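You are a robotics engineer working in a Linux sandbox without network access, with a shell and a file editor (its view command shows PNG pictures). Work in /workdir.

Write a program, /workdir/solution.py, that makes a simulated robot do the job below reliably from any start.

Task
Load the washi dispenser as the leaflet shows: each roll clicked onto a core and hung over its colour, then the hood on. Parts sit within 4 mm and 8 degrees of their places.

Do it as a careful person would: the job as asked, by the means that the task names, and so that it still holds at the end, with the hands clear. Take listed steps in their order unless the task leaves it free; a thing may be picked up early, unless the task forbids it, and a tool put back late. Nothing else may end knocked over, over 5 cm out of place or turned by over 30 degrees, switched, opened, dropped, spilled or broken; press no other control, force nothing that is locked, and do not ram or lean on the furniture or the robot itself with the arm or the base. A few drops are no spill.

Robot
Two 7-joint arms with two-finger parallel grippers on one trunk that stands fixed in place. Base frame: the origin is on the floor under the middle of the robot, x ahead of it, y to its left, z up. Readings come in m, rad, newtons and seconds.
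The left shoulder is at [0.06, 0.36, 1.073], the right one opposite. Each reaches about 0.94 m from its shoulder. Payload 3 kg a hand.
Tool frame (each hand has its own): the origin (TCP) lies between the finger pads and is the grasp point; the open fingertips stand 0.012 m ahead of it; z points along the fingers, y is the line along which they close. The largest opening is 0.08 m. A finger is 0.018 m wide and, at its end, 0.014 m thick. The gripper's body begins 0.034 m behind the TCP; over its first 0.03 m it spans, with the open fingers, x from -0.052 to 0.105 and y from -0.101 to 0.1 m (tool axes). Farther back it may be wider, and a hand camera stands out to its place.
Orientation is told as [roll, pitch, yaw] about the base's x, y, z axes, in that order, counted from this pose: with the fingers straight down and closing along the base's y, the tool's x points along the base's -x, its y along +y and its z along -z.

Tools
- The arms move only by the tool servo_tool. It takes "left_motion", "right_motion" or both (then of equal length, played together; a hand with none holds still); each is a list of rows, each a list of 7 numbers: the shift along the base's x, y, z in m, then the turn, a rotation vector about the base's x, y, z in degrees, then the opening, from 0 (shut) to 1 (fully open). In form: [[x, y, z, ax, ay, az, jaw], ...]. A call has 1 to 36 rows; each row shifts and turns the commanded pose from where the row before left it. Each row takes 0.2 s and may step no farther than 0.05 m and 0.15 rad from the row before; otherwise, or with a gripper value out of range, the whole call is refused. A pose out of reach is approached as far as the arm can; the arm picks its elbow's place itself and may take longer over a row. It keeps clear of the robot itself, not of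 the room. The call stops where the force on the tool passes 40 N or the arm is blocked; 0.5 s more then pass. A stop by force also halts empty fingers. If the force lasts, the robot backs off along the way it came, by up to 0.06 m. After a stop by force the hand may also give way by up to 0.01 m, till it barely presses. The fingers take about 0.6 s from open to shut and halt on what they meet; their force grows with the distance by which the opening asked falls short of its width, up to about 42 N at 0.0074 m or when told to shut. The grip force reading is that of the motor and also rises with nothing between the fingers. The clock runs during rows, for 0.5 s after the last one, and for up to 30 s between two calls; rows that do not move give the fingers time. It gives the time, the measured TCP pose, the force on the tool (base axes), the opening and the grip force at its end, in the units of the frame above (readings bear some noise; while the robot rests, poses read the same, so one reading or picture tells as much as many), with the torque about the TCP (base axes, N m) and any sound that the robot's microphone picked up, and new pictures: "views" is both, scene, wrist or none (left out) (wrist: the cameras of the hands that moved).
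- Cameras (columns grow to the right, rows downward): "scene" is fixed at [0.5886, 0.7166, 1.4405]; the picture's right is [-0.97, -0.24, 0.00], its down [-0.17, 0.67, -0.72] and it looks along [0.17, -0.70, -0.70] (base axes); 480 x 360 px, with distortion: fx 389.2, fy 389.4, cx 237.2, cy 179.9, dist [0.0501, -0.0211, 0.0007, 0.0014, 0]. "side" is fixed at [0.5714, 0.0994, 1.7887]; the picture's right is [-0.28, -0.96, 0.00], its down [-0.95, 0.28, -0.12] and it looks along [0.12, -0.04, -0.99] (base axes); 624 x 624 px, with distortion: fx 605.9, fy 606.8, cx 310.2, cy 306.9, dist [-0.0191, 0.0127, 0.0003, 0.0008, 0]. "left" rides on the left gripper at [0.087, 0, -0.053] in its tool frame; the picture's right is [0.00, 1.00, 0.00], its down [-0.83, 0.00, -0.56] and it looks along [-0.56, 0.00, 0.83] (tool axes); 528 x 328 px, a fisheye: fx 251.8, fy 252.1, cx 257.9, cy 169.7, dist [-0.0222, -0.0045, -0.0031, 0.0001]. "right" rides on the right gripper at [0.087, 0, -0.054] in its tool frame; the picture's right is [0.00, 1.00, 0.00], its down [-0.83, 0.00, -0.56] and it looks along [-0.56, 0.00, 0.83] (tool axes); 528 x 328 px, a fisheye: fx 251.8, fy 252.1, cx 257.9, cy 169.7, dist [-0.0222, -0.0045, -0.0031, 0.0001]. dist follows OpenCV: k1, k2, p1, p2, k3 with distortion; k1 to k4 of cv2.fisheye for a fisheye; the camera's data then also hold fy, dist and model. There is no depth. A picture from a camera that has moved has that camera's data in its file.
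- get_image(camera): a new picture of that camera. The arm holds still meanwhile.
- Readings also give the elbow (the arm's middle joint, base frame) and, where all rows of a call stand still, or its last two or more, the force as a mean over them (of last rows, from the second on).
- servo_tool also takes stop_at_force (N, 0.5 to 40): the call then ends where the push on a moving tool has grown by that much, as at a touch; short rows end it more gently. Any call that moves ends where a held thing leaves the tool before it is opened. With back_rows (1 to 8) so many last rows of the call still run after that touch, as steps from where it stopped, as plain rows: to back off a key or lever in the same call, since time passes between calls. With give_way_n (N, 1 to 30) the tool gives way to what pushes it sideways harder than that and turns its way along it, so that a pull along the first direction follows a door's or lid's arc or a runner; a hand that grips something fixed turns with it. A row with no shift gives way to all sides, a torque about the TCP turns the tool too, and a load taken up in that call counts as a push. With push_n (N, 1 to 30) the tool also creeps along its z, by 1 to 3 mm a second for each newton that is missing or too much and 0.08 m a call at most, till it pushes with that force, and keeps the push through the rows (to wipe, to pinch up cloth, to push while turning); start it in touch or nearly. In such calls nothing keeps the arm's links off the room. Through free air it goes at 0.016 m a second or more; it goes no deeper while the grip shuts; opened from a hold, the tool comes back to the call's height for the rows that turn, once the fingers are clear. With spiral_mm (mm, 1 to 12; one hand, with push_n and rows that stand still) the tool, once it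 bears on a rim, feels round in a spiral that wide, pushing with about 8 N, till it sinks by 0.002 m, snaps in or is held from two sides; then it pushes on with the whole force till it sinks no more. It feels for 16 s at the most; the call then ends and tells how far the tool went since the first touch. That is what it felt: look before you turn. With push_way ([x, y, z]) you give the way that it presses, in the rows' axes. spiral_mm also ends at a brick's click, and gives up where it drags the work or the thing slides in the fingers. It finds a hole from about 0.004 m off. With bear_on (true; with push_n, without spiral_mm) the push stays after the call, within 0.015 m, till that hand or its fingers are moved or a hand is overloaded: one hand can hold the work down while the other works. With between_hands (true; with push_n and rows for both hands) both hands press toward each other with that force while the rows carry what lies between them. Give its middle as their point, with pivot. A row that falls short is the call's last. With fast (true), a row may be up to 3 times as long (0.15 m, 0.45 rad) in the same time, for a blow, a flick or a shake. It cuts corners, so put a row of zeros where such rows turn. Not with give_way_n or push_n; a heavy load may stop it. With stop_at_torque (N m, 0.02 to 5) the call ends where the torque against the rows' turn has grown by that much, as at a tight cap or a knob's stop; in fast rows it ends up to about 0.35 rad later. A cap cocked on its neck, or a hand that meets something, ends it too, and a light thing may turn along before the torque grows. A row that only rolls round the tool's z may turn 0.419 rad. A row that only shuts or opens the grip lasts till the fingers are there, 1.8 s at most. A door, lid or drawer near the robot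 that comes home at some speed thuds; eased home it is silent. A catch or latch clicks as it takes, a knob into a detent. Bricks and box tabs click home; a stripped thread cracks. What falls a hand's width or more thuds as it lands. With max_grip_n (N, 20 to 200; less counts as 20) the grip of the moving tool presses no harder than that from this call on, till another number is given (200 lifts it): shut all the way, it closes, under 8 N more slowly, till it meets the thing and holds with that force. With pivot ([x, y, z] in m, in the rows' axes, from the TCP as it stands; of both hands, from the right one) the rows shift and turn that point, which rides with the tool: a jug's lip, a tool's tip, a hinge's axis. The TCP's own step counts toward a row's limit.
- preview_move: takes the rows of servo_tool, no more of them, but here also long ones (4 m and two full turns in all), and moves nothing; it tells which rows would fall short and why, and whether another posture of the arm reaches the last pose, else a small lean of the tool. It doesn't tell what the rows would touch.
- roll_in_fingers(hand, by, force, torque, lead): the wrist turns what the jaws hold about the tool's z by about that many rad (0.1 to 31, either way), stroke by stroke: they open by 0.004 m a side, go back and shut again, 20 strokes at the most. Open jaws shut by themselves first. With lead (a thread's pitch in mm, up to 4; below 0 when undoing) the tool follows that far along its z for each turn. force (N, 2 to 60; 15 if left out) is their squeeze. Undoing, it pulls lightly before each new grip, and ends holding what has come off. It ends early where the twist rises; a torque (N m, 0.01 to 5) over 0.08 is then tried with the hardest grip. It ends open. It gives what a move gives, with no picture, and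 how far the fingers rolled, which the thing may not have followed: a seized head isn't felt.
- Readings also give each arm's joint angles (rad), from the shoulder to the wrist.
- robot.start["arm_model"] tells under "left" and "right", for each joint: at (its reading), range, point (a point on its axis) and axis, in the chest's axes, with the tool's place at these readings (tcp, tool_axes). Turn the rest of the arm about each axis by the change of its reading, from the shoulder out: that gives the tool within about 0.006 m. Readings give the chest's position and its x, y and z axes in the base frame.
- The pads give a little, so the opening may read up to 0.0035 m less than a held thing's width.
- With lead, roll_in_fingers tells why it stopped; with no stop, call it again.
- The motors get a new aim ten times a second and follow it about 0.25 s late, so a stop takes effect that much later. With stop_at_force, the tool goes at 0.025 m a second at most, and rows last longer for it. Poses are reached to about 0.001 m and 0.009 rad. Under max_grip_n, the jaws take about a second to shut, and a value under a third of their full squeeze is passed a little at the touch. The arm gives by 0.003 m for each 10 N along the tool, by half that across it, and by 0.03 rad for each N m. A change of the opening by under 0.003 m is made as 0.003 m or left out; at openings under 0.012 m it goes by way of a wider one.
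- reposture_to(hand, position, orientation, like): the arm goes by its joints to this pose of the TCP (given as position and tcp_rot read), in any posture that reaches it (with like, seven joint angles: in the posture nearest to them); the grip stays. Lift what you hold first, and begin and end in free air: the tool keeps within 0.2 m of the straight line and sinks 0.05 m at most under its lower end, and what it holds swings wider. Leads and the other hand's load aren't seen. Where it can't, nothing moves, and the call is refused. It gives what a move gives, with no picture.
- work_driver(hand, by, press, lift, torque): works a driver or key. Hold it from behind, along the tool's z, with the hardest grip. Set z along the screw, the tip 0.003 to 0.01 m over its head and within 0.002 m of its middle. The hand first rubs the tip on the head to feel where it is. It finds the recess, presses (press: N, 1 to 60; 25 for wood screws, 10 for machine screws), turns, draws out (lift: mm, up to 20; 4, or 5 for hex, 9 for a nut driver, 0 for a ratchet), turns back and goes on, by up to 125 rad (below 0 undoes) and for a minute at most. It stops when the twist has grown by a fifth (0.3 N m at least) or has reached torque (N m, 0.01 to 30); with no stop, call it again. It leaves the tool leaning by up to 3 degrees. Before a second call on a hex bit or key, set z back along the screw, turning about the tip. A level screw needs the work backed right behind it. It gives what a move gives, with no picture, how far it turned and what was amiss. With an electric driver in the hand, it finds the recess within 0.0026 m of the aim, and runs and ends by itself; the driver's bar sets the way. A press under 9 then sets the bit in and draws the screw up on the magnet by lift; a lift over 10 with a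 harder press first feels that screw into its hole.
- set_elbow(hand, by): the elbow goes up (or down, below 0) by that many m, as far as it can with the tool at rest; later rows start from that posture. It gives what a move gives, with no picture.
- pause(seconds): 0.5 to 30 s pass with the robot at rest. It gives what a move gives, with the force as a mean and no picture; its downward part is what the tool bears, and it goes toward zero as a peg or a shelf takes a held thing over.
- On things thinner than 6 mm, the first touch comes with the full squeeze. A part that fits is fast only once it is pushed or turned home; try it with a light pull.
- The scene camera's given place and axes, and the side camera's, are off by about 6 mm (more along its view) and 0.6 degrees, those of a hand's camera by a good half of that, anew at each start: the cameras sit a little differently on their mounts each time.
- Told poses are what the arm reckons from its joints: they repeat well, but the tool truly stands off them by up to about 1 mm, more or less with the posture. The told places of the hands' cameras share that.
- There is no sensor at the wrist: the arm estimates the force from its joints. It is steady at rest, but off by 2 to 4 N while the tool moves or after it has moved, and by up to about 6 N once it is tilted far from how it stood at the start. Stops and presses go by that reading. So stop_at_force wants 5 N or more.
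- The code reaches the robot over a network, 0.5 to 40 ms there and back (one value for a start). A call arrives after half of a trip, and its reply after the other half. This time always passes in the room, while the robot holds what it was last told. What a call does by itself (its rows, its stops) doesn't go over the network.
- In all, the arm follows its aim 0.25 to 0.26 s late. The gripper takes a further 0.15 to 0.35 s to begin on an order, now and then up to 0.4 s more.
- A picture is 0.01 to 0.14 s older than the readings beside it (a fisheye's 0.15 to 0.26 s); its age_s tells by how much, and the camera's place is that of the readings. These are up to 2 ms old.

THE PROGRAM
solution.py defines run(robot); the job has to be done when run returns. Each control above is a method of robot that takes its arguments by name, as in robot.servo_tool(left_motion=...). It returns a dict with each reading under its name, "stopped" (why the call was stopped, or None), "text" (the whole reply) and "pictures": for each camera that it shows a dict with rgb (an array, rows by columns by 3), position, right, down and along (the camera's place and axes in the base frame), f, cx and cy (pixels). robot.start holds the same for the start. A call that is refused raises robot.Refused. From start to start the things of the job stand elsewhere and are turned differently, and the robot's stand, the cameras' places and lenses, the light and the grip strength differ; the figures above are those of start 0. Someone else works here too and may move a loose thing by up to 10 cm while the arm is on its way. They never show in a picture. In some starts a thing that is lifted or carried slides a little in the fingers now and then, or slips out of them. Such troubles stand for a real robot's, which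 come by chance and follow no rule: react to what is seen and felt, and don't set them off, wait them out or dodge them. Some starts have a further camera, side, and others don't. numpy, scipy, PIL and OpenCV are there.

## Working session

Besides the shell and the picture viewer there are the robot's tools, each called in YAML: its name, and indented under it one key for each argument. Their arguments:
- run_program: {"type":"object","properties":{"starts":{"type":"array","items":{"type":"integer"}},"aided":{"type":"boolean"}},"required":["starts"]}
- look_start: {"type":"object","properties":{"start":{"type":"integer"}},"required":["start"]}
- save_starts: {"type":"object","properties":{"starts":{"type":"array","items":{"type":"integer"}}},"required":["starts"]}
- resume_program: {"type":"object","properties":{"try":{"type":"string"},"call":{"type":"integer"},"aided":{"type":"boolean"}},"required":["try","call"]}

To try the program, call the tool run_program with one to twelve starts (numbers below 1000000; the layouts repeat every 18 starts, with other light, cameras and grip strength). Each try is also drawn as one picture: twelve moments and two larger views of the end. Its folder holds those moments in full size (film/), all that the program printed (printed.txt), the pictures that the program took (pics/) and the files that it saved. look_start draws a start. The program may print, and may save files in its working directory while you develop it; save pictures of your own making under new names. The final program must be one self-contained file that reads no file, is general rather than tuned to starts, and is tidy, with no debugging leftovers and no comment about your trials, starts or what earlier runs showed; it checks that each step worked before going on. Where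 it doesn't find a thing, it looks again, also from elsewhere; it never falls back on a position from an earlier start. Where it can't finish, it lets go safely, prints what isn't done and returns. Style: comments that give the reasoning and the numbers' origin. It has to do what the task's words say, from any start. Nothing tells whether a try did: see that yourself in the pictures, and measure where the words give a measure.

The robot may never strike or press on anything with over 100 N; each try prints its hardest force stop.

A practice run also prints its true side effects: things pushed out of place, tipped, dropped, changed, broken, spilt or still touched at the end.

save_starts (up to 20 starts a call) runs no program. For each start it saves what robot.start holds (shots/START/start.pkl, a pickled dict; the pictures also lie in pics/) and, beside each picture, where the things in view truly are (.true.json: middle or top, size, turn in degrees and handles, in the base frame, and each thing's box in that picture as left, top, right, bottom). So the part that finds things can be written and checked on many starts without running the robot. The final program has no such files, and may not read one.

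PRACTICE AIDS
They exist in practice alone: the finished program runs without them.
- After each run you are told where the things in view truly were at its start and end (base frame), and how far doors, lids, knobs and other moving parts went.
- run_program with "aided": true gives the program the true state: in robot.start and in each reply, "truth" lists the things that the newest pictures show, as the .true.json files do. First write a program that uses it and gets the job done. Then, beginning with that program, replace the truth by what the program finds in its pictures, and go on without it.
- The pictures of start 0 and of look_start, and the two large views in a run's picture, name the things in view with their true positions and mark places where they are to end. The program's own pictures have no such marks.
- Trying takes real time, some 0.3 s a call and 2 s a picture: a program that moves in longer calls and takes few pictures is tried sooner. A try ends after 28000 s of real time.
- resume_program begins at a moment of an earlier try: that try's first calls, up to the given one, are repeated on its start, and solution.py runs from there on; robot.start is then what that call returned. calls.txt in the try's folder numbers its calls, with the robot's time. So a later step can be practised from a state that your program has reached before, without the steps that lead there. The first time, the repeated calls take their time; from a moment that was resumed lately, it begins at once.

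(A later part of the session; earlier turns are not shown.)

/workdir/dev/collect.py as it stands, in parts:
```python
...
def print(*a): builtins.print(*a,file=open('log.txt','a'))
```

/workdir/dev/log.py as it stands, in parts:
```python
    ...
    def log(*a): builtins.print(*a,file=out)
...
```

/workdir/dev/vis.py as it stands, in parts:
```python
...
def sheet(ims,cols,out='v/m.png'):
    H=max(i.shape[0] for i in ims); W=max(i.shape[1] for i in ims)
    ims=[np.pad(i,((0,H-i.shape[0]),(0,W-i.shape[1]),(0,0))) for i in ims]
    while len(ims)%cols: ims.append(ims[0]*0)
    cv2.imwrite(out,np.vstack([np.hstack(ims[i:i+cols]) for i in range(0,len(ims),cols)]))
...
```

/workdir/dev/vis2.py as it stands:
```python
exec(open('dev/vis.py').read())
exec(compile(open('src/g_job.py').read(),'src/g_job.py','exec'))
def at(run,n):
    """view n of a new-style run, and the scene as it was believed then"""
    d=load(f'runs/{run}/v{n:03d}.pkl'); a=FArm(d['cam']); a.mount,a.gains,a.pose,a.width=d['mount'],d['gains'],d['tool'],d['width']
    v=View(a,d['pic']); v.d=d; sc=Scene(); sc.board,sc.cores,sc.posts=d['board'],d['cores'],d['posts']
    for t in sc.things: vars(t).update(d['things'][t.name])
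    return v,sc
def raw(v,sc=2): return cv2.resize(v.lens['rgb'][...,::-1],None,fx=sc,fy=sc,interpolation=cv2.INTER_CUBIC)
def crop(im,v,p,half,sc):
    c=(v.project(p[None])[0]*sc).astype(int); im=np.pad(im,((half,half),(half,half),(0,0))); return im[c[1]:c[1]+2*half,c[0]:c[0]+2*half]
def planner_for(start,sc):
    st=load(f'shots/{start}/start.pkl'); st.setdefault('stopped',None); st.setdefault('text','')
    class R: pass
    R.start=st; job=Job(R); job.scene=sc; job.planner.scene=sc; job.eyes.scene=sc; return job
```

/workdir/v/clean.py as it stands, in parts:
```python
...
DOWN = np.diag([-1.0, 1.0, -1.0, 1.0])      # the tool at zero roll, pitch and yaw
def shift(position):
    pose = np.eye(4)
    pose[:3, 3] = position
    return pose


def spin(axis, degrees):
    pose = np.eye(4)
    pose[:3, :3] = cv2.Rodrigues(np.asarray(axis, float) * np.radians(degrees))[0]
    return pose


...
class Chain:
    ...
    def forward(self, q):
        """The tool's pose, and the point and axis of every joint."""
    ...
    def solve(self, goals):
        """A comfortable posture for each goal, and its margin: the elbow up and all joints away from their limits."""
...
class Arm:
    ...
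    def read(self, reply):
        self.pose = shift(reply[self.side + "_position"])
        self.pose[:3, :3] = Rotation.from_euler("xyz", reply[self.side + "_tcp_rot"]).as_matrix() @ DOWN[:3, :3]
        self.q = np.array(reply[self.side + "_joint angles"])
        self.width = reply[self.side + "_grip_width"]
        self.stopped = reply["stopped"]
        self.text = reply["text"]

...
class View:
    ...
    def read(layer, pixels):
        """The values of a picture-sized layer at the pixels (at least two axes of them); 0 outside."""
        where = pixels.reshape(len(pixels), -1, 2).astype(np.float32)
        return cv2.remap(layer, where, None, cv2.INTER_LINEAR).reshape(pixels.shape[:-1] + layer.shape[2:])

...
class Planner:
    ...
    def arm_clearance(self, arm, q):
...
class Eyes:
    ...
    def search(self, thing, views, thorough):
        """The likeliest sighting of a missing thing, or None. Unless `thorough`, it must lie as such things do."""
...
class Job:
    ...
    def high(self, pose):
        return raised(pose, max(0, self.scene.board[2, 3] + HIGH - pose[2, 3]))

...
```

```bash
cd /workdir; cat > v/t3.py <<'E'
import re,glob,sys
for f in sorted(glob.glob(f'runs/{sys.argv[1]}_*/log.txt')):
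    L=open(f).read().split('\n'); print('==',f[5:-8],L[-2][:60] if L[-2] else L[-3][:80])
    for i,l in enumerate(L):
        if 'STRESS' in l or 'left the tool' in l or 'thing le' in l:
            plan=[x for x in L[:i] if x.startswith('PLAN') and 'none' not in x][-1]
            nxt=[j for j in range(i,len(L)) if L[j].startswith('PLAN')]
            s=[x for x in L[i:(nxt or [len(L)])[0]] if 'search' in x]
            t=re.search(r'\(\[(.*?)\], (\d+)\)',s[-1]) if s else None
            m=re.search(r'\((\S+ \S+) .*?-> \((\S+ \S+) .*h (\S+)',plan)
            n=[L[j] for j in nxt[:3] if 'none' not in L[j]]
            print(i+1,l[19:].strip() if 'STRESS' in l else 'NATURAL '+plan.split()[3],'|',plan.split()[2][:11],m[1],'->',m[2],m[3],'| looks',len(s),t and (t[1],t[2]),'| next',n and re.sub(r' \(.*','',n[0][11:]))
E
python v/t3.py 018; grep -h '!! reposture' runs/018*/log.txt | cut -c1-330 | head -8
```

```text
== 018_start0 <run_path>.Unfinished: no grip gets at the green roll
51 red roll True row 2 of 11 [0.617 0.154 0.837] | toward_bay< 0.618 0.154 -> 0.740 0.154 0.837 | looks 2 ('0.618, 0.154, 0.771', '90') | next toward_bay<advance red roll 0.1s left cost 0.6
63 red roll True row 10 of 11 [0.74  0.154 0.837] | toward_bay< 0.617 0.154 -> 0.740 0.154 0.837 | looks 2 ('0.74, 0.152, 0.786', '90') | next toward_bay<advance red roll 0.1s left cost 0.3
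75 red roll True row 3 of 4 [0.74  0.154 0.837] | toward_bay< 0.740 0.153 -> 0.740 0.154 0.837 | looks 2 ('0.741, 0.152, 0.786', '90') | next toward_bay<advance red roll 0.2s left cost 1.6
175 yellow roll True row 10 of 34 [0.671 0.269 0.841] | toward_bay< 0.688 0.317 -> 0.618 0.112 0.841 | looks 2 ('0.68, 0.272, 0.763', '9') | next toward_bay<advance yellow roll 2.8s left cost 8.6
223 green roll False row 4 of 30 [ 0.66  -0.144  0.844] | toward_core 0.659 -0.146 -> 0.779 0.319 0.844 | looks 2 ('0.66, -0.146, 0.756', '0') | next toward_core<advance green roll 0.3s left cost 1.0
247 NATURAL green | toward_bay< 0.777 0.316 -> 0.618 0.092 0.861 | looks 2 ('0.718, 0.269, 0.771', '90') | next []
284 blue roll True row 10 of 21 [0.685 0.22  0.831] | toward_bay< 0.779 0.398 -> 0.618 0.092 0.831 | looks 2 ('0.684, 0.273, 0.768', '35') | next []
== 018_start1 DONE t=1036 cpu 79 views 125
43 red roll True row 19 of 26 [0.476 0.112 0.821] | toward_bay< 0.538 0.190 -> 0.469 0.103 0.821 | looks 2 ('0.48, 0.142, 0.763', '19') | next toward_bay<advance red roll 0.2s right cost 5.8
99 orange roll False row 6 of 23 [ 0.554 -0.117  0.846] | toward_core 0.548 -0.143 -> 0.631 0.192 0.846 | looks 2 ('0.552, -0.127, 0.756', '0') | next toward_core<advance orange roll 0.3s left cost 0.9
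123 orange roll True row 17 of 26 [0.508 0.082 0.851] | toward_bay< 0.629 0.193 -> 0.487 0.063 0.851 | looks 2 ('0.503, 0.041, 0.763', '161') | next toward_bay<advance orange roll 4.2s right cost 8.5
174 yellow roll True row 32 of 35 [ 0.689 -0.077  0.832] | toward_bay< 0.538 0.267 -> 0.689 -0.077 0.861 | looks 2 ('0.669, -0.075, 0.771', '90') | next toward_bay<advance yellow roll 0.1s right cost 2.2
186 yellow roll True row 4 of 11 [ 0.654 -0.052  0.837] | toward_bay< 0.669 -0.075 -> 0.590 0.040 0.837 | looks 2 ('0.672, -0.069, 0.771', '90') | next toward_bay<advance yellow roll 0.2s right cost 2.0
294 purple roll False row 3 of 10 [ 0.467 -0.136  0.845] | toward_core 0.469 -0.134 -> 0.449 -0.223 0.845 | looks 2 ('0.468, -0.135, 0.756', '0') | next toward_core<advance purple roll 0.2s right cost 0.7
306 purple roll False row 5 of 10 [ 0.461 -0.166  0.846] | toward_core 0.468 -0.135 -> 0.449 -0.223 0.846 | looks 2 ('0.465, -0.143, 0.756', '0') | next toward_core<advance purple roll 0.2s left cost 0.7
376 purple roll True row 5 of 10 [ 0.54  -0.063  0.837] | toward_bay< 0.489 -0.075 -> 0.591 -0.052 0.837 | looks 2 ('0.526, -0.067, 0.771', '90') | next toward_bay<advance purple roll 0.1s left cost 3.5
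421 orange roll True row 3 of 4 [0.59  0.072 0.837] | toward_bay< 0.590 0.073 -> 0.590 0.072 0.837 | looks 2 ('0.59, 0.071, 0.786', '90') | next toward_bay<advance orange roll 1.1s left cost 4.0
== 018_start10 DONE t=886 cpu 89 views 100
112 yellow roll True row 4 of 36 [0.591 0.312 0.862] | toward_bay< 0.589 0.317 -> 0.739 -0.027 0.862 | looks 2 ('0.59, 0.318, 0.79', '0') | next toward_bay<advance yellow roll 0.9s right cost 3.7
124 yellow roll True row 15 of 35 [0.656 0.164 0.862] | toward_bay< 0.588 0.317 -> 0.739 -0.027 0.862 | looks 2 ('0.737, 0.167, 0.763', '161') | next toward_bay<advance yellow roll 13.4s left cost 7.4
145 yellow roll True row 12 of 13 [0.639 0.091 0.838] | toward_bay< 0.739 0.195 -> 0.639 0.091 0.848 | looks 2 ('0.639, 0.091, 0.786', '90') | next toward_bay<advance yellow roll 0.1s left cost 1.5
264 purple roll False row 11 of 29 [0.761 0.092 0.849] | toward_core 0.825 -0.016 -> 0.585 0.397 0.849 | looks 2 ('0.775, 0.071, 0.756', '0') | next toward_core<advance purple roll 0.2s left cost 1.1
276 purple roll False row 13 of 24 [0.675 0.247 0.846] | toward_core 0.776 0.072 -> 0.590 0.396 0.846 | looks 2 ('0.705, 0.184, 0.756', '180') | next toward_core<advance purple roll 0.2s left cost 1.8
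288 purple roll False row 18 of 18 [0.59  0.396 0.846] | toward_core 0.706 0.185 -> 0.590 0.396 0.846 | looks 2 ('0.589, 0.397, 0.791', '180') | next toward_core<advance purple roll 0.2s left cost 0.1
353 hood  row 7 of 13 [0.577 0.046 0.896] | cover 0.491 0.003 -> 0.639 0.076 0.896 | looks 2 ('0.552, 0.035, 0.788', '0') | next cover hood 0.3s left cost 1.2
== 018_start2 <run_path>.Unfinished: no grip gets at the yellow roll
51 red roll True row 5 of 11 [0.566 0.179 0.837] | toward_bay< 0.518 0.195 -> 0.640 0.153 0.837 | looks 2 ('0.546, 0.186, 0.771', '90') | next toward_bay<advance red roll 0.1s right cost 0.6
63 red roll True row 8 of 9 [0.64  0.153 0.837] | toward_bay< 0.546 0.186 -> 0.640 0.153 0.837 | looks 2 ('0.702, 0.09, 0.763', '19') | next toward_bay<advance red roll 0.1s left cost 15.8
99 orange roll False row 10 of 33 [ 0.556 -0.148  0.844] | toward_core 0.549 -0.236 -> 0.590 0.318 0.844 | looks 2 ('0.556, -0.16, 0.756', '0') | next toward_core<advance orange roll 0.3s left cost 1.1
167 yellow roll True row 4 of 11 [0.559 0.014 0.838] | toward_bay< 0.539 -0.006 -> 0.640 0.090 0.838 | looks 2 ('0.547, 0.0, 0.771', '90') | next toward_bay<advance yellow roll 0.1s left cost 1.7
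179 yellow roll True row 5 of 11 [0.583 0.036 0.838] | toward_bay< 0.547 0.000 -> 0.640 0.090 0.838 | looks 6 ('0.308, 0.034, 0.022', '90') | next []
212 green roll False row 12 of 33 [ 0.677 -0.106  0.848] | toward_core 0.677 -0.243 -> 0.676 0.317 0.848 | looks 2 ('0.682, -0.118, 0.756', '0') | next []
293 blue roll True row 16 of 28 [0.578 0.091 0.841] | toward_bay< 0.681 0.399 -> 0.539 -0.028 0.841 | looks 2 ('0.579, 0.129, 0.763', '19') | next []
308 blue roll True row 11 of 24 [0.56  0.065 0.821] | toward_bay< 0.580 0.130 -> 0.539 -0.008 0.821 | looks 2 ('0.576, 0.091, 0.763', '19') | next []
399 purple roll True row 3 of 10 [ 0.549 -0.023  0.837] | toward_bay< 0.539 -0.025 -> 0.640 -0.002 0.837 | looks 2 ('0.542, -0.024, 0.771', '90') | next []
== 018_start3 <run_path>.Unfinished: no grip gets at the blue roll
108 yellow roll False row 5 of 26 [ 0.52  -0.261  0.844] | toward_core 0.520 -0.272 -> 0.539 0.142 0.844 | looks 2 ('0.519, -0.268, 0.756', '0') | next toward_core<advance yellow roll 0.3s right cost 0.9
120 yellow roll False row 6 of 26 [ 0.521 -0.245  0.845] | toward_core 0.520 -0.268 -> 0.539 0.142 0.845 | looks 2 ('0.52, -0.255, 0.756', '0') | next toward_core<advance yellow roll 0.3s right cost 0.9
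173 NATURAL green | toward_core 0.630 -0.346 -> 0.540 0.218 0.845 | looks 2 ('0.611, -0.223, 0.756', '0') | next toward_core<advance green roll 0.3s right cost 1.0
232 blue roll True row 19 of 36 [0.507 0.029 0.861] | toward_bay< 0.537 0.294 -> 0.489 -0.127 0.861 | looks 2 ('0.536, 0.027, 0.771', '90') | next []
269 purple roll True row 26 of 37 [ 0.593 -0.155  0.861] | toward_bay< 0.627 0.294 -> 0.589 -0.207 0.861 | looks 2 ('0.586, -0.241, 0.763', '19') | next []
285 purple roll True row 5 of 36 [ 0.589 -0.241  0.822] | toward_bay< 0.588 -0.241 -> 0.592 -0.205 0.822 | looks 2 ('0.59, -0.237, 0.763', '19') | next []
== 018_start5       play right 3 aim [ 0.4208 -0.0468  0.9392] err [-0.4  
155 yellow roll False row 21 of 22 [0.48  0.219 0.845] | toward_core 0.351 -0.092 -> 0.480 0.219 0.845 | looks 2 ('0.475, 0.221, 0.799', '32') | next toward_core<advance yellow roll 0.3s right cost 0.7
204 yellow roll True row 24 of 43 [0.371 0.052 0.881] | toward_bay< 0.480 0.216 -> 0.319 -0.027 0.881 | looks 2 ('0.386, 0.071, 0.769', '16') | next toward_bay<advance yellow roll 0.1s right cost 10.3
274 green roll True row 39 of 40 [ 0.439 -0.207  0.821] | toward_bay< 0.390 0.216 -> 0.439 -0.207 0.861 | looks 2 ('0.444, -0.205, 0.771', '90') | next toward_bay<advance green roll 0.1s left cost 2.1
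336 blue roll True row 13 of 25 [0.359 0.028 0.831] | toward_bay< 0.392 0.298 -> 0.339 -0.127 0.831 | looks 2 ('0.375, 0.119, 0.772', '113') | next toward_bay<advance blue roll 0.1s left cost 1.1
377 purple roll False row 8 of 18 [0.393 0.148 0.846] | toward_core 0.350 0.075 -> 0.480 0.297 0.846 | looks 2 ('0.359, 0.093, 0.756', '180') | next toward_core<advance purple roll 0.3s left cost 1.2
479 hood  row 2 of 10 [ 0.55  -0.025  0.895] | cover 0.550 -0.025 -> 0.439 -0.025 0.895 | looks 2 ('0.552, -0.025, 0.788', '0') | next cover hood 0.3s right cost 1.4
== 018_start6 <run_path>.Unfinished: no grip gets at the red roll
44 red roll True row 14 of 26 [0.544 0.085 0.822] | toward_bay< 0.588 0.141 -> 0.518 0.053 0.822 | looks 2 ('0.534, 0.114, 0.763', '19') | next toward_bay<advance red roll 0.1s right cost 9.6
66 red roll True row 2 of 11 [0.515 0.056 0.838] | toward_bay< 0.518 0.055 -> 0.641 0.054 0.838 | looks 2 ('0.515, 0.055, 0.771', '90') | next toward_bay<advance red roll 0.1s right cost 0.5
78 red roll True row 7 of 11 [0.616 0.054 0.838] | toward_bay< 0.515 0.056 -> 0.641 0.054 0.838 | looks 2 ('0.583, 0.054, 0.771', '90') | next []
93 orange roll False row 11 of 24 [0.676 0.004 0.848] | toward_core 0.730 -0.130 -> 0.590 0.219 0.848 | looks 2 ('0.683, -0.009, 0.764', '20') | next []
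135 orange roll True row 13 of 29 [0.552 0.105 0.832] | toward_bay< 0.588 0.217 -> 0.518 -0.007 0.832 | looks 2 ('0.539, 0.113, 0.763', '19') | next []
162 orange roll True row 7 of 13 [ 0.59  -0.022  0.838] | toward_bay< 0.519 -0.085 -> 0.640 0.022 0.838 | looks 2 ('0.26, 0.002, 0.022', '90') | next []
448 yellow roll True row 10 of 11 [ 0.64  -0.009  0.838] | toward_bay< 0.518 -0.006 -> 0.640 -0.009 0.838 | looks 2 ('0.639, -0.01, 0.786', '90') | next []
496 green roll False row 29 of 38 [0.597 0.22  0.847] | toward_core 0.676 -0.345 -> 0.587 0.294 0.847 | looks 2 ('0.637, 0.184, 0.756', '180') | next []
577 blue roll False row 22 of 34 [0.701 0.063 0.849] | toward_core 0.767 -0.343 -> 0.676 0.217 0.849 | looks 2 ('0.706, 0.054, 0.756', '0') | next []
595 blue roll False row 11 of 14 [0.681 0.213 0.847] | toward_core 0.705 0.054 -> 0.680 0.219 0.847 | looks 2 ('0.688, 0.167, 0.771', '125') | next []
== 018_start9 <run_path>.Unfinished: no grip gets at the yellow roll
131 yellow roll True row 4 of 11 [ 0.558 -0.086  0.838] | toward_bay< 0.537 -0.106 -> 0.640 -0.009 0.838 | looks 2 ('0.574, -0.046, 0.763', '19') | next toward_bay<advance yellow roll 0.1s left cost 12.9
144 yellow roll True row 10 of 27 [ 0.552 -0.042  0.827] | toward_bay< 0.568 -0.046 -> 0.515 -0.033 0.827 | looks 2 ('0.542, -0.032, 0.763', '19') | next toward_bay<advance yellow roll 1.1s left cost 5.7
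165 yellow roll True row 10 of 11 [ 0.64  -0.009  0.838] | toward_bay< 0.517 -0.026 -> 0.640 -0.009 0.838 | looks 4 ('0.467, 0.025, 0.022', '90') | next []
246 green roll True row 9 of 11 [ 0.64  -0.041  0.838] | toward_bay< 0.518 -0.046 -> 0.640 -0.041 0.838 | looks 2 ('0.64, -0.039, 0.786', '90') | next []
268 green roll True row 3 of 4 [ 0.64  -0.041  0.838] | toward_bay< 0.640 -0.040 -> 0.640 -0.041 0.838 | looks 3 ('0.879, -0.036, 0.762', '90') | next []
   !! reposture left [ 0.512 -0.236  0.939] None it found no way there; nothing moved [ 0.08 -0.83 -0.01  2.72 -0.01  1.26  0.07] [ 0.91  0.81  0.05  1.19 -0.12  1.19  0.11]
   !! reposture left [ 0.512 -0.236  0.939] None it found no way there; nothing moved [ 0.56 -0.11  0.14  2.33 -0.05  0.95  0.29] [ 0.91  0.81  0.05  1.19 -0.12  1.19  0.11]
   !! reposture left [ 0.512 -0.236  0.939] None it found no way there; nothing moved [ 0.72  0.31  0.12  1.9  -0.09  0.97  0.23] [ 0.91  0.81  0.05  1.19 -0.12  1.19  0.11]
   !! reposture left [ 0.512 -0.236  0.939] None it found no way there; nothing moved [ 0.72  0.31  0.12  1.9  -0.09  0.97  0.23] [ 0.91  0.8   0.05  1.19 -0.11  1.19  0.46]
   !! reposture left [ 0.512 -0.236  0.939] None it found no way there; nothing moved [ 0.79  0.53  0.12  1.6  -0.12  1.05  0.36] [ 0.91  0.8   0.05  1.19 -0.11  1.19  0.46]
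   !! reposture left [ 0.502 -0.2    0.949] None it found no way there; nothing moved [ 0.79  0.53  0.12  1.6  -0.12  1.05  0.36] [ 0.85  0.66  0.09  1.42 -0.12  1.11  0.42]
   !! reposture left [ 0.512 -0.236  0.939] None it found no way there; nothing moved [ 0.79  0.53  0.12  1.6  -0.12  1.05  0.36] [ 0.92  0.8   0.03  1.19 -0.1   1.19  0.8 ]
   !! reposture left [ 0.502 -0.2    0.949] None it found no way there; nothing moved [ 0.79  0.53  0.12  1.6  -0.12  1.05  0.36] [ 0.86  0.66  0.08  1.42 -0.11  1.11  0.59]
```

```bash
cd /workdir && sed -n '172,470p' runs/018_start6/log.txt | grep -v "play\|red roll.*none\|orange roll.*none" | cut -c1-150 | awk '!s[substr($0,1,45)]++' | head -50; echo; sed -n 395,420p runs/018_start1/log.txt | grep -v play | cut -c1-170; grep -c '!! reposture' runs/01[478]*/log.txt | grep -v ':0'
```

```text
PLAN t=369 toward_bay<advance orange roll 0.1s right cost 9.9 (0.607 0.038 0.783 yaw 174 th 36 sl -3) -> (0.640 0.027 0.812 yaw 90 th 10 sl -0) h 0.86
  view 49 pick right [0.606 0.038 0.838]
    confirm orange roll !!! LOST ag 0.51 sight 0.46 (0.6215 0.0375 0.7628 t64) ([0.26, 0.002, 0.022], 90)
    !! pick failed orange roll
    !!! missing after bring orange roll
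  view 50 look<find right [0.604 0.038 0.921]
    search orange roll 2.5s (0.6090 0.0388 0.8032 t118) ag 0.49 sight 1.00 err [349.   36.8 781.2] tilt 90 !!! ([0.26, 0.002, 0.022], 90)
  view 51 look<look_around<find right [0.586 0.055 0.915]
  view 52 look<look_around<find right [0.586 0.024 0.915]
    search orange roll 5.7s (0.6161 0.0356 0.7566 t70) ag 0.44 sight 0.43 err [356.1  33.6 734.6] tilt 90 !!! ([0.26, 0.002, 0.022], 90)
  view 53 look<find right [0.611 0.051 0.921]
    search orange roll 1.4s (0.6149 0.0471 0.7893 t107) ag 0.50 sight 0.94 err [354.9  45.1 767.3] tilt 90 !!! ([0.26, 0.002, 0.022], 90)
  view 54 look<look_around<find right [0.592 0.064 0.901]
  view 55 look<look_around<find right [0.591 0.031 0.901]
    search orange roll 7.4s (0.6214 0.0385 0.7633 t61) ag 0.59 sight 0.42 err [361.4  36.5 741.3] tilt 90 !!! ([0.26, 0.002, 0.022], 90)
PLAN t=422 toward_bay<advance orange roll 0.1s right cost 10.0 (0.605 0.039 0.783 yaw 174 th 39 sl -4) -> (0.640 0.027 0.812 yaw 90 th 10 sl -0) h 0.8
  view 56 pick right [0.606 0.038 0.838]
    confirm orange roll True ag 0.61 sight 0.44 (0.6233 0.0359 0.7644 t95) moved 3.4 mm 154.9 deg err [363.3  33.9 742.4] tilt 90 !!!
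PLAN t=437 toward_bay<advance orange roll 0.1s left cost 17.3 (0.609 0.046 0.794 yaw 178 th 23 sl 19) -> (0.640 0.011 0.819 yaw -90 th 20 sl -0) h 0.8
PLAN t=437 toward_bay<advance orange roll 2.1s right cost 15.5 (0.604 0.040 0.787 yaw 179 th 40 sl 9) -> (0.514 0.097 0.796 yaw -90 th 35 sl 10) h 0.8
  view 57 pick right [0.604 0.04  0.842]
  view 58 look<find right [0.606 0.037 0.921]
    search orange roll 3.5s (0.6054 0.0390 0.7996 t76) ag 0.46 sight 0.98 err [345.4  37.  777.6] tilt 90 !!! ([0.26, 0.002, 0.022], 90)
  view 59 look<look_around<find right [0.583 0.056 0.912]
  view 60 look<look_around<find right [0.582 0.024 0.911]
    search orange roll 6.8s (0.7842 -0.2229 0.7558 t140) ag 0.47 sight 0.47 err [ 524.2 -224.9  733.8] tilt 90 !!! ([0.26, 0.002, 0.022], 90)
  view 61 look<find right [0.612 0.05  0.921]
    search orange roll 1.3s (0.6158 0.0427 0.7800 t111) ag 0.51 sight 0.70 err [355.8  40.7 758. ] tilt 90 !!! ([0.26, 0.002, 0.022], 90)
  view 62 look<look_around<find right [0.594 0.059 0.892]
  view 63 look<look_around<find right [0.592 0.027 0.891]
    search orange roll 5.2s (0.6170 0.0388 0.7633 t69) ag 0.44 sight 0.60 err [357.   36.8 741.3] tilt 90 !!! ([0.26, 0.002, 0.022], 90)
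  view 64 look<find right [0.611 0.022 0.921]
    search orange roll 0.6s (0.6330 0.0151 0.7676 t88) ag 0.79 sight 0.42 err [373.   13.1 745.6] tilt 90 !!! ([0.26, 0.002, 0.022], 90)
  view 65 look<look_around<find right [0.611 0.031 0.879]
  view 66 look<look_around<find right [ 0.61  -0.     0.879]
    search orange roll 7.0s (0.6247 0.0361 0.7615 t55) ag 0.39 sight 0.54 err [364.7  34.1 739.5] tilt 90 !!! ([0.26, 0.002, 0.022], 90)
  view 67 look<find right [ 0.707 -0.024  0.959]
    search orange roll 2.8s (0.6325 0.0177 0.7592 t97) ag 0.65 sight 0.50 err [372.5  15.7 737.2] tilt 90 !!! ([0.26, 0.002, 0.022], 90)
  view 68 look<look_around<find right [0.61  0.034 0.871]
  view 69 look<look_around<find right [0.61  0.002 0.871]
    search orange roll 6.6s (0.6225 0.0365 0.7613 t119) ag 0.47 sight 0.47 err [362.5  34.5 739.3] tilt 90 !!! ([0.26, 0.002, 0.022], 90)
  view 70 look<find right [ 0.708 -0.245  0.959]
    search orange roll 1.6s (0.5842 0.0493 0.7780 t41) ag 0.53 sight 0.73 err [324.2  47.3 756. ] tilt 90 !!! ([0.26, 0.002, 0.022], 90)
  view 71 look<look_around<find right [0.562 0.066 0.89 ]
  view 72 look<look_around<find right [0.561 0.034 0.889]
    search orange roll 4.5s (0.6202 0.0353 0.7572 t65) ag 0.55 sight 0.42 err [360.2  33.3 735.2] tilt 90 !!! ([0.26, 0.002, 0.022], 90)
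PLAN t=534 toward_bay<advance orange roll 0.1s right cost 12.2 (0.606 0.041 0.787 yaw 175 th 25 sl 9) -> (0.640 0.022 0.820 yaw 90 th 0 sl -0) h 0.868
PLAN t=534 toward_bay<advance orange roll 0.3s right cost 16.4 (0.606 0.041 0.787 yaw 175 th 25 sl 9) -> (0.738 0.015 0.805 yaw 90 th 0 sl -0) h 0.863
  view 73 pick right [0.606 0.041 0.842]
    confirm orange roll !!! LOST ag 0.17 sight 0.36 (0.6202 0.0353 0.7572 t65) ([0.26, 0.002, 0.022], 90)

    confirm purple roll True ag 0.92 sight 0.76 (0.5904 -0.0522 0.7860 t90) moved 1.2 mm 0.8 deg err [0.4 0.8 0. ] tilt 90
    hung purple roll True [ 0.2 -0.7 -0.4] 0.5
  view 100 look<look_around<cover left [0.567 0.039 0.894]
  view 101 look<look_around<cover left [0.571 0.009 0.894]
    confirm dispenser True ag 0.98 sight 0.40 (0.5904 0.0257 0.7488 t0) moved 0.8 mm 0.0 deg err [ 0.4  0.7 -0.2] tilt 0 dyaw 0.0
    confirm red roll True ag 0.85 sight 0.61 (0.5912 0.1043 0.7854 t90) moved 1.3 mm 0.7 deg err [ 1.2  1.3 -0.6] tilt 90
    confirm orange roll True ag 0.80 sight 0.91 (0.5908 0.0732 0.7858 t89) moved 1.0 mm 178.2 deg err [ 0.8  1.2 -0.2] tilt 90
    confirm yellow roll True ag 0.83 sight 0.83 (0.5904 0.0408 0.7859 t90) moved 0.6 mm 0.3 deg err [ 0.4  0.8 -0.1] tilt 90
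    confirm green roll True ag 0.83 sight 0.94 (0.5906 0.0095 0.7856 t91) moved 0.9 mm 1.1 deg err [ 0.6  0.5 -0.4] tilt 90
    confirm blue roll True ag 0.84 sight 0.87 (0.5903 -0.0215 0.7859 t91) moved 0.5 mm 1.6 deg err [ 0.3  0.5 -0.1] tilt 90
    confirm purple roll True ag 0.75 sight 0.79 (0.5903 -0.0520 0.7858 t93) moved 0.5 mm 3.2 deg err [ 0.3  1.  -0.2] tilt 90
    hung red roll True [ 0.8  0.6 -0.8] 0.7
    hung orange roll !!! NOT [ 0.4  0.7 -0.4] 178.2
    hung yellow roll True [-0.1 -0.5 -0.3] 0.3
    hung green roll True [ 0.2 -0.6 -0.7] 1.1
    hung blue roll True [-0.2 -0.3 -0.4] 1.6
    hung purple roll True [-0.2  0.3 -0.4] 3.2
PLAN t=862 toward_bay<advance orange roll 0.1s left cost 1.5 (0.591 0.073 0.789 yaw -89 th 1 sl 0) -> (0.590 0.072 0.789 yaw 90 th 0 sl -0) h 0.847
  view 102 pick left [0.59  0.073 0.843]
    confirm orange roll True ag 0.93 sight 0.68 (0.5900 0.0727 0.7856 t90) moved 1.0 mm 178.4 deg err [ 0.   0.7 -0.4] tilt 90
    !! pick failed orange roll
PLAN t=869 toward_bay<advance orange roll 0.1s right cost 0.1 (0.590 0.073 0.789 yaw 91 th 0 sl 0) -> (0.590 0.072 0.789 yaw 90 th 0 sl -0) h 0.837
  view 103 pick right [0.59  0.073 0.843]
    confirm orange roll True ag 0.81 sight 0.61 (0.5899 0.0723 0.7866 t91) moved 1.1 mm 0.9 deg err [-0.1  0.3  0.6] tilt 90
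runs/014_start1/log.txt:3
runs/014_start5/log.txt:2
runs/017_start10/log.txt:255
runs/018_start1/log.txt:12
runs/018_start10/log.txt:3
runs/018_start5/log.txt:3
```

```bash
cd /workdir && cat > v/t4.py <<'E'
import re,glob,numpy as np
T,Fa=[],[]; C,CF=[],[]
for f in sorted(glob.glob('runs/01[478]_*/log.txt')):
    if '014_start4' in f: continue
    tag=''
    for l in open(f):
        m=re.match(r'  view (\d+) (\S+)',l)
        if m: tag=m[2]
        m=re.search(r'search \w+ roll.* ag ([\d.]+) sight ([\d.]+) err \[(.*?)\]',l)
        if m and 'look_around' in tag: (T if np.abs(np.array(m[3].split(),float)).max()<8 else Fa).append((float(m[1]),float(m[2])))
        m=re.search(r'confirm \w+ roll True ag ([\d.]+) sight ([\d.]+) .*err \[(.*?)\]',l)
        if m: (C if np.abs(np.array(m[3].split(),float)).max()<8 else CF).append((float(m[1]),float(m[2])))
print(len(T),sorted(T)[:15]); print(len(Fa),sorted(Fa)[-15:]); print(len(C),sorted(C)[:15]); print(len(CF),sorted(CF)[-10:])
E
python v/t4.py; sed -n 585,612p runs/018_start6/log.txt | grep -v play | cut -c1-170; grep -h '!! reposture' runs/018_start{5,10}/log.txt | cut -c1-200
```

```text
76 [(0.68, 0.83), (0.69, 1.0), (0.7, 1.0), (0.72, 0.86), (0.75, 0.82), (0.77, 0.84), (0.81, 0.84), (0.81, 0.88), (0.83, 1.0), (0.84, 0.83), (0.85, 0.94), (0.85, 1.0), (0.86, 1.0), (0.87, 1.0), (0.87, 1.0)]
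29 [(0.57, 1.0), (0.59, 0.42), (0.6, 0.59), (0.64, 0.67), (0.67, 0.6), (0.71, 0.58), (0.76, 0.38), (0.8, 0.42), (0.83, 0.46), (0.83, 0.5), (0.83, 0.6), (0.83, 0.67), (0.88, 0.38), (1.0, 0.6), (1.0, 0.67)]
851 [(0.69, 1.0), (0.71, 0.75), (0.72, 0.83), (0.73, 0.74), (0.73, 0.76), (0.73, 0.91), (0.74, 0.72), (0.74, 0.74), (0.74, 0.82), (0.74, 0.85), (0.74, 0.86), (0.74, 0.94), (0.75, 0.74), (0.75, 0.79), (0.75, 0.8)]
1 [(0.61, 0.44)]
PLAN t=1219 toward_bay<advance red roll 0.0s none
PLAN t=1219 shift_aside<toward_bay<advance red roll 0.0s none
PLAN t=1219 toward_bay<advance orange roll 0.0s none
PLAN t=1219 toward_bay<advance orange roll 0.0s none
PLAN t=1219 shift_aside<toward_bay<advance orange roll 0.0s none
PLAN t=1219 toward_core<advance blue roll 0.2s left cost 1.5 (0.705 0.054 0.765 yaw 10 th -2 sl 0) -> (0.680 0.219 0.799 yaw 20 th 0 sl -0) h 0.847
  view 161 pick left [0.706 0.054 0.82 ]
    confirm blue roll True ag 0.99 sight 1.00 (0.7054 0.0544 0.7577 t0) moved 0.8 mm 2.1 deg err [-0.6  0.4  1.7] tilt 0
   !!! STRESS drop blue roll False row 11 of 14 [0.681 0.213 0.847]
    !!! missing after bring blue roll
  view 162 look<find left [0.666 0.22  0.918]
    search blue roll 0.2s (0.6877 0.1677 0.7723 t58) ag 0.92 sight 1.00 err [-0.3  0.7  1.3] tilt 125 ([0.688, 0.167, 0.771], 125)
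  view 163 look<look_around<find left [0.669 0.182 0.881]
  view 164 look<look_around<find left [0.668 0.155 0.882]
    search blue roll 0.4s (0.6878 0.1675 0.7719 t55) ag 0.95 sight 1.00 err [-0.2  0.5  0.9] tilt 125 ([0.688, 0.167, 0.771], 125)
PLAN t=1252 toward_bay<advance red roll 0.0s none
PLAN t=1252 toward_bay<advance red roll 0.0s none
PLAN t=1252 shift_aside<toward_bay<advance red roll 0.0s none
PLAN t=1252 toward_bay<advance orange roll 0.0s none
PLAN t=1252 toward_bay<advance orange roll 0.0s none
PLAN t=1252 shift_aside<toward_bay<advance orange roll 0.0s none
PLAN t=1252 shift_aside<toward_core<advance blue roll 0.0s none
PLAN t=1252 toward_core<advance blue roll 0.0s none
PLAN t=1252 shift_aside<toward_core<advance blue roll 0.0s none
PLAN t=1252 toward_core<advance blue roll 0.0s none
PLAN t=1252 shift_aside<toward_core<advance purple roll 7.8s right cost 3.9 (0.792 -0.209 0.766 yaw -0 th 3 sl 3) -> (0.598 -0.205 0.766 yaw 30 th -0 sl 0) h 0.814
   !! reposture right [0.474 0.223 0.939] None it found no way there; nothing moved [ 0.08 -0.83 -0.01  2.71 -0.    1.26  0.07] [ 1.03  0.7   0.07  1.42 -0.65  1.18 -1.01]
   !! reposture right [0.474 0.223 0.939] None it found no way there; nothing moved [ 0.61 -0.12  0.18  2.33 -0.3   1.07 -0.22] [ 1.03  0.7   0.07  1.42 -0.65  1.18 -1.01]
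   !! reposture right [0.474 0.223 0.939] None it found no way there; nothing moved [ 0.8   0.28  0.17  1.95 -0.5   1.08 -0.56] [ 1.03  0.7   0.07  1.42 -0.65  1.18 -1.01]
   !! reposture right [0.519 0.274 0.94 ] None it found no way there; nothing moved [ 0.08 -0.83 -0.01  2.72 -0.01  1.26  0.08] [ 0.93  0.95  0.02  0.95 -0.02  1.25 -0.62]
   !! reposture right [0.519 0.274 0.94 ] None it found no way there; nothing moved [ 0.57 -0.08  0.14  2.3  -0.    0.92 -0.08] [ 0.93  0.95  0.02  0.95 -0.02  1.25 -0.62]
   !! reposture right [0.519 0.274 0.94 ] None it found no way there; nothing moved [ 0.76  0.36  0.1   1.82 -0.02  0.96 -0.32] [ 0.93  0.95  0.02  0.95 -0.02  1.25 -0.62]
```

```bash
cd /workdir && export OMP_NUM_THREADS=1 OPENBLAS_NUM_THREADS=1; grep -h -E "search.* ag (0\.[6-9]|1\.)[0-9]* .*!!! \(\[[^]]*0.022\]" runs/018_*/log.txt | cut -c1-130 | sort -k8 | tail -12; cat > v/t1.py <<'E'
exec(open('dev/vis2.py').read())
v,sc=at('018_start10',20); job=planner_for(10,sc); L,R=job.arms
print(L.chain.low.round(2),L.chain.high.round(2))
for p,th,yaw in (((.36,.34,1.1),0,0),((.3,.36,1.1),0,0),((.3,.4,1.2),0,0),((.3,.36,1.3),0,0),((.33,.36,1.25),-30,0),((.25,.36,1.0),0,0),((.2,.36,.95),0,0),((.3,.36,1.35),-60,0),((.25,.5,1.1),0,30),((.15,.6,1.1),0,60)):
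    T=shift(p)@spin(Z,yaw)@spin(Y,th)@DOWN
    q,m=L.chain.solve(T[None]); job.planner.parked[L]=q[0]
    c=[job.planner.arm_clearance(R,np.array([x]))[0] for x in ([1.03,0.7,0.07,1.42,-0.65,1.18,-1.01],[0.93,0.95,0.02,0.95,-0.02,1.25,-0.62])]
    print(p,th,yaw,q[0].round(2),m.round(2),np.round(c,3),L.chain.forward(q)[1][0,[3,5]].round(2).tolist())
ims=[cv2.imread(f'shots/{s}/pics/000_scene.png') for s in (0,5,10,13) if os.path.exists(f'shots/{s}/pics/000_scene.png')]
sheet(ims,2)
E
python v/t1.py
```

```text
    search orange roll 2.7s (0.6628 0.5909 0.7666 t14) ag 1.00 sight 0.67 err [402.8 588.9 744.6] tilt 90 !!! ([0.26, 0.002, 0.022
    search orange roll 4.3s (0.6475 0.5171 0.7903 t15) ag 0.80 sight 0.42 err [387.5 515.1 768.3] tilt 90 !!! ([0.26, 0.002, 0.022
    search orange roll 2.9s (0.6822 0.5035 0.8035 t18) ag 0.67 sight 0.60 err [422.2 501.5 781.5] tilt 90 !!! ([0.26, 0.002, 0.022
    search yellow roll 2.3s (0.8037 0.1838 0.8045 t22) ag 0.67 sight 0.51 err [336.7 158.8 782.5] tilt 90 !!! ([0.467, 0.025, 0.02
    search orange roll 2.0s (0.6215 0.0375 0.7628 t64) ag 0.76 sight 0.38 err [361.5  35.5 740.8] tilt 90 !!! ([0.26, 0.002, 0.022
    search yellow roll 5.6s (0.8884 -0.1637 0.7834 t70) ag 0.60 sight 0.59 err [ 580.4 -197.7  761.4] tilt 90 !!! ([0.308, 0.034, 
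    search orange roll 3.4s (0.6334 0.0200 0.7779 t78) ag 0.60 sight 0.61 err [373.4  18.  755.9] tilt 90 !!! ([0.26, 0.002, 0.022
    search orange roll 1.6s (0.6330 0.0199 0.7771 t78) ag 0.69 sight 0.46 err [373.   17.9 755.1] tilt 90 !!! ([0.26, 0.002, 0.022
    search yellow roll 1.8s (0.6327 -0.0065 0.7665 t83) ag 0.94 sight 0.36 err [165.7 -31.5 744.5] tilt 90 !!! ([0.467, 0.025, 0.0
    search orange roll 0.6s (0.6330 0.0151 0.7676 t88) ag 0.79 sight 0.42 err [373.   13.1 745.6] tilt 90 !!! ([0.26, 0.002, 0.022
    search yellow roll 5.8s (0.8826 -0.0452 0.8052 t89) ag 0.71 sight 0.58 err [415.6 -70.2 783.2] tilt 90 !!! ([0.467, 0.025, 0.0
    search orange roll 2.8s (0.6325 0.0177 0.7592 t97) ag 0.65 sight 0.50 err [372.5  15.7 737.2] tilt 90 !!! ([0.26, 0.002, 0.022
[-2.86 -1.73 -2.86  0.1  -2.86 -0.58 -3.65] [2.86 1.73 2.86 3.04 2.86 3.12 2.08]
(0.36, 0.34, 1.1) 0 0 [ 0.05 -0.83  0.01  2.72  0.01  1.26  0.06] [0.32] [-0.065 -0.011] [[-0.12, 0.37, 1.35], [0.27, 0.35, 1.31]]
(0.3, 0.36, 1.1) 0 0 [-0.01 -1.08  0.    2.83  0.    1.39 -0.  ] [0.2] [-0.029  0.05 ] [[-0.18, 0.36, 1.29], [0.21, 0.36, 1.31]]
(0.3, 0.4, 1.2) 0 0 [-0.13 -1.02 -0.02  2.55 -0.02  1.61 -0.14] [0.49] [0.053 0.103] [[-0.16, 0.33, 1.31], [0.21, 0.39, 1.41]]
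(0.3, 0.36, 1.3) 0 0 [-0.01 -0.91  0.    2.23  0.    1.82 -0.  ] [0.8] [0.113 0.149] [[-0.14, 0.36, 1.33], [0.21, 0.36, 1.51]]
(0.33, 0.36, 1.25) -30 0 [-0.01 -1.27  0.    2.69  0.01  1.2  -0.01] [0.35] [0.062 0.11 ] [[-0.22, 0.36, 1.25], [0.15, 0.36, 1.39]]
(0.25, 0.36, 1.0) 0 0 [-0.   -1.39  0.    3.04  0.    1.35 -0.  ] [-1.] [-0.008  0.085] [[-0.24, 0.36, 1.21], [0.15, 0.36, 1.26]]
(0.2, 0.36, 0.95) 0 0 [-0.   -1.73  0.    3.04 -0.    1.65 -0.  ] [-1.] [0.046 0.137] [[-0.26, 0.36, 1.11], [0.08, 0.36, 1.28]]
(0.3, 0.36, 1.35) -60 0 [-0.   -1.54  0.    2.75  0.    0.88 -0.  ] [0.19] [0.147 0.192] [[-0.25, 0.36, 1.16], [0.08, 0.36, 1.38]]
(0.25, 0.5, 1.1) 0 30 [-0.53 -1.1  -0.08  2.84 -0.08  1.41 -0.03] [0.2] [0.079 0.162] [[-0.16, 0.24, 1.29], [0.18, 0.45, 1.31]]
(0.15, 0.6, 1.1) 0 60 [-0.97 -1.03 -0.19  2.8  -0.17  1.37  0.01] [0.24] [0.186 0.193] [[-0.08, 0.18, 1.3], [0.11, 0.52, 1.31]]
```

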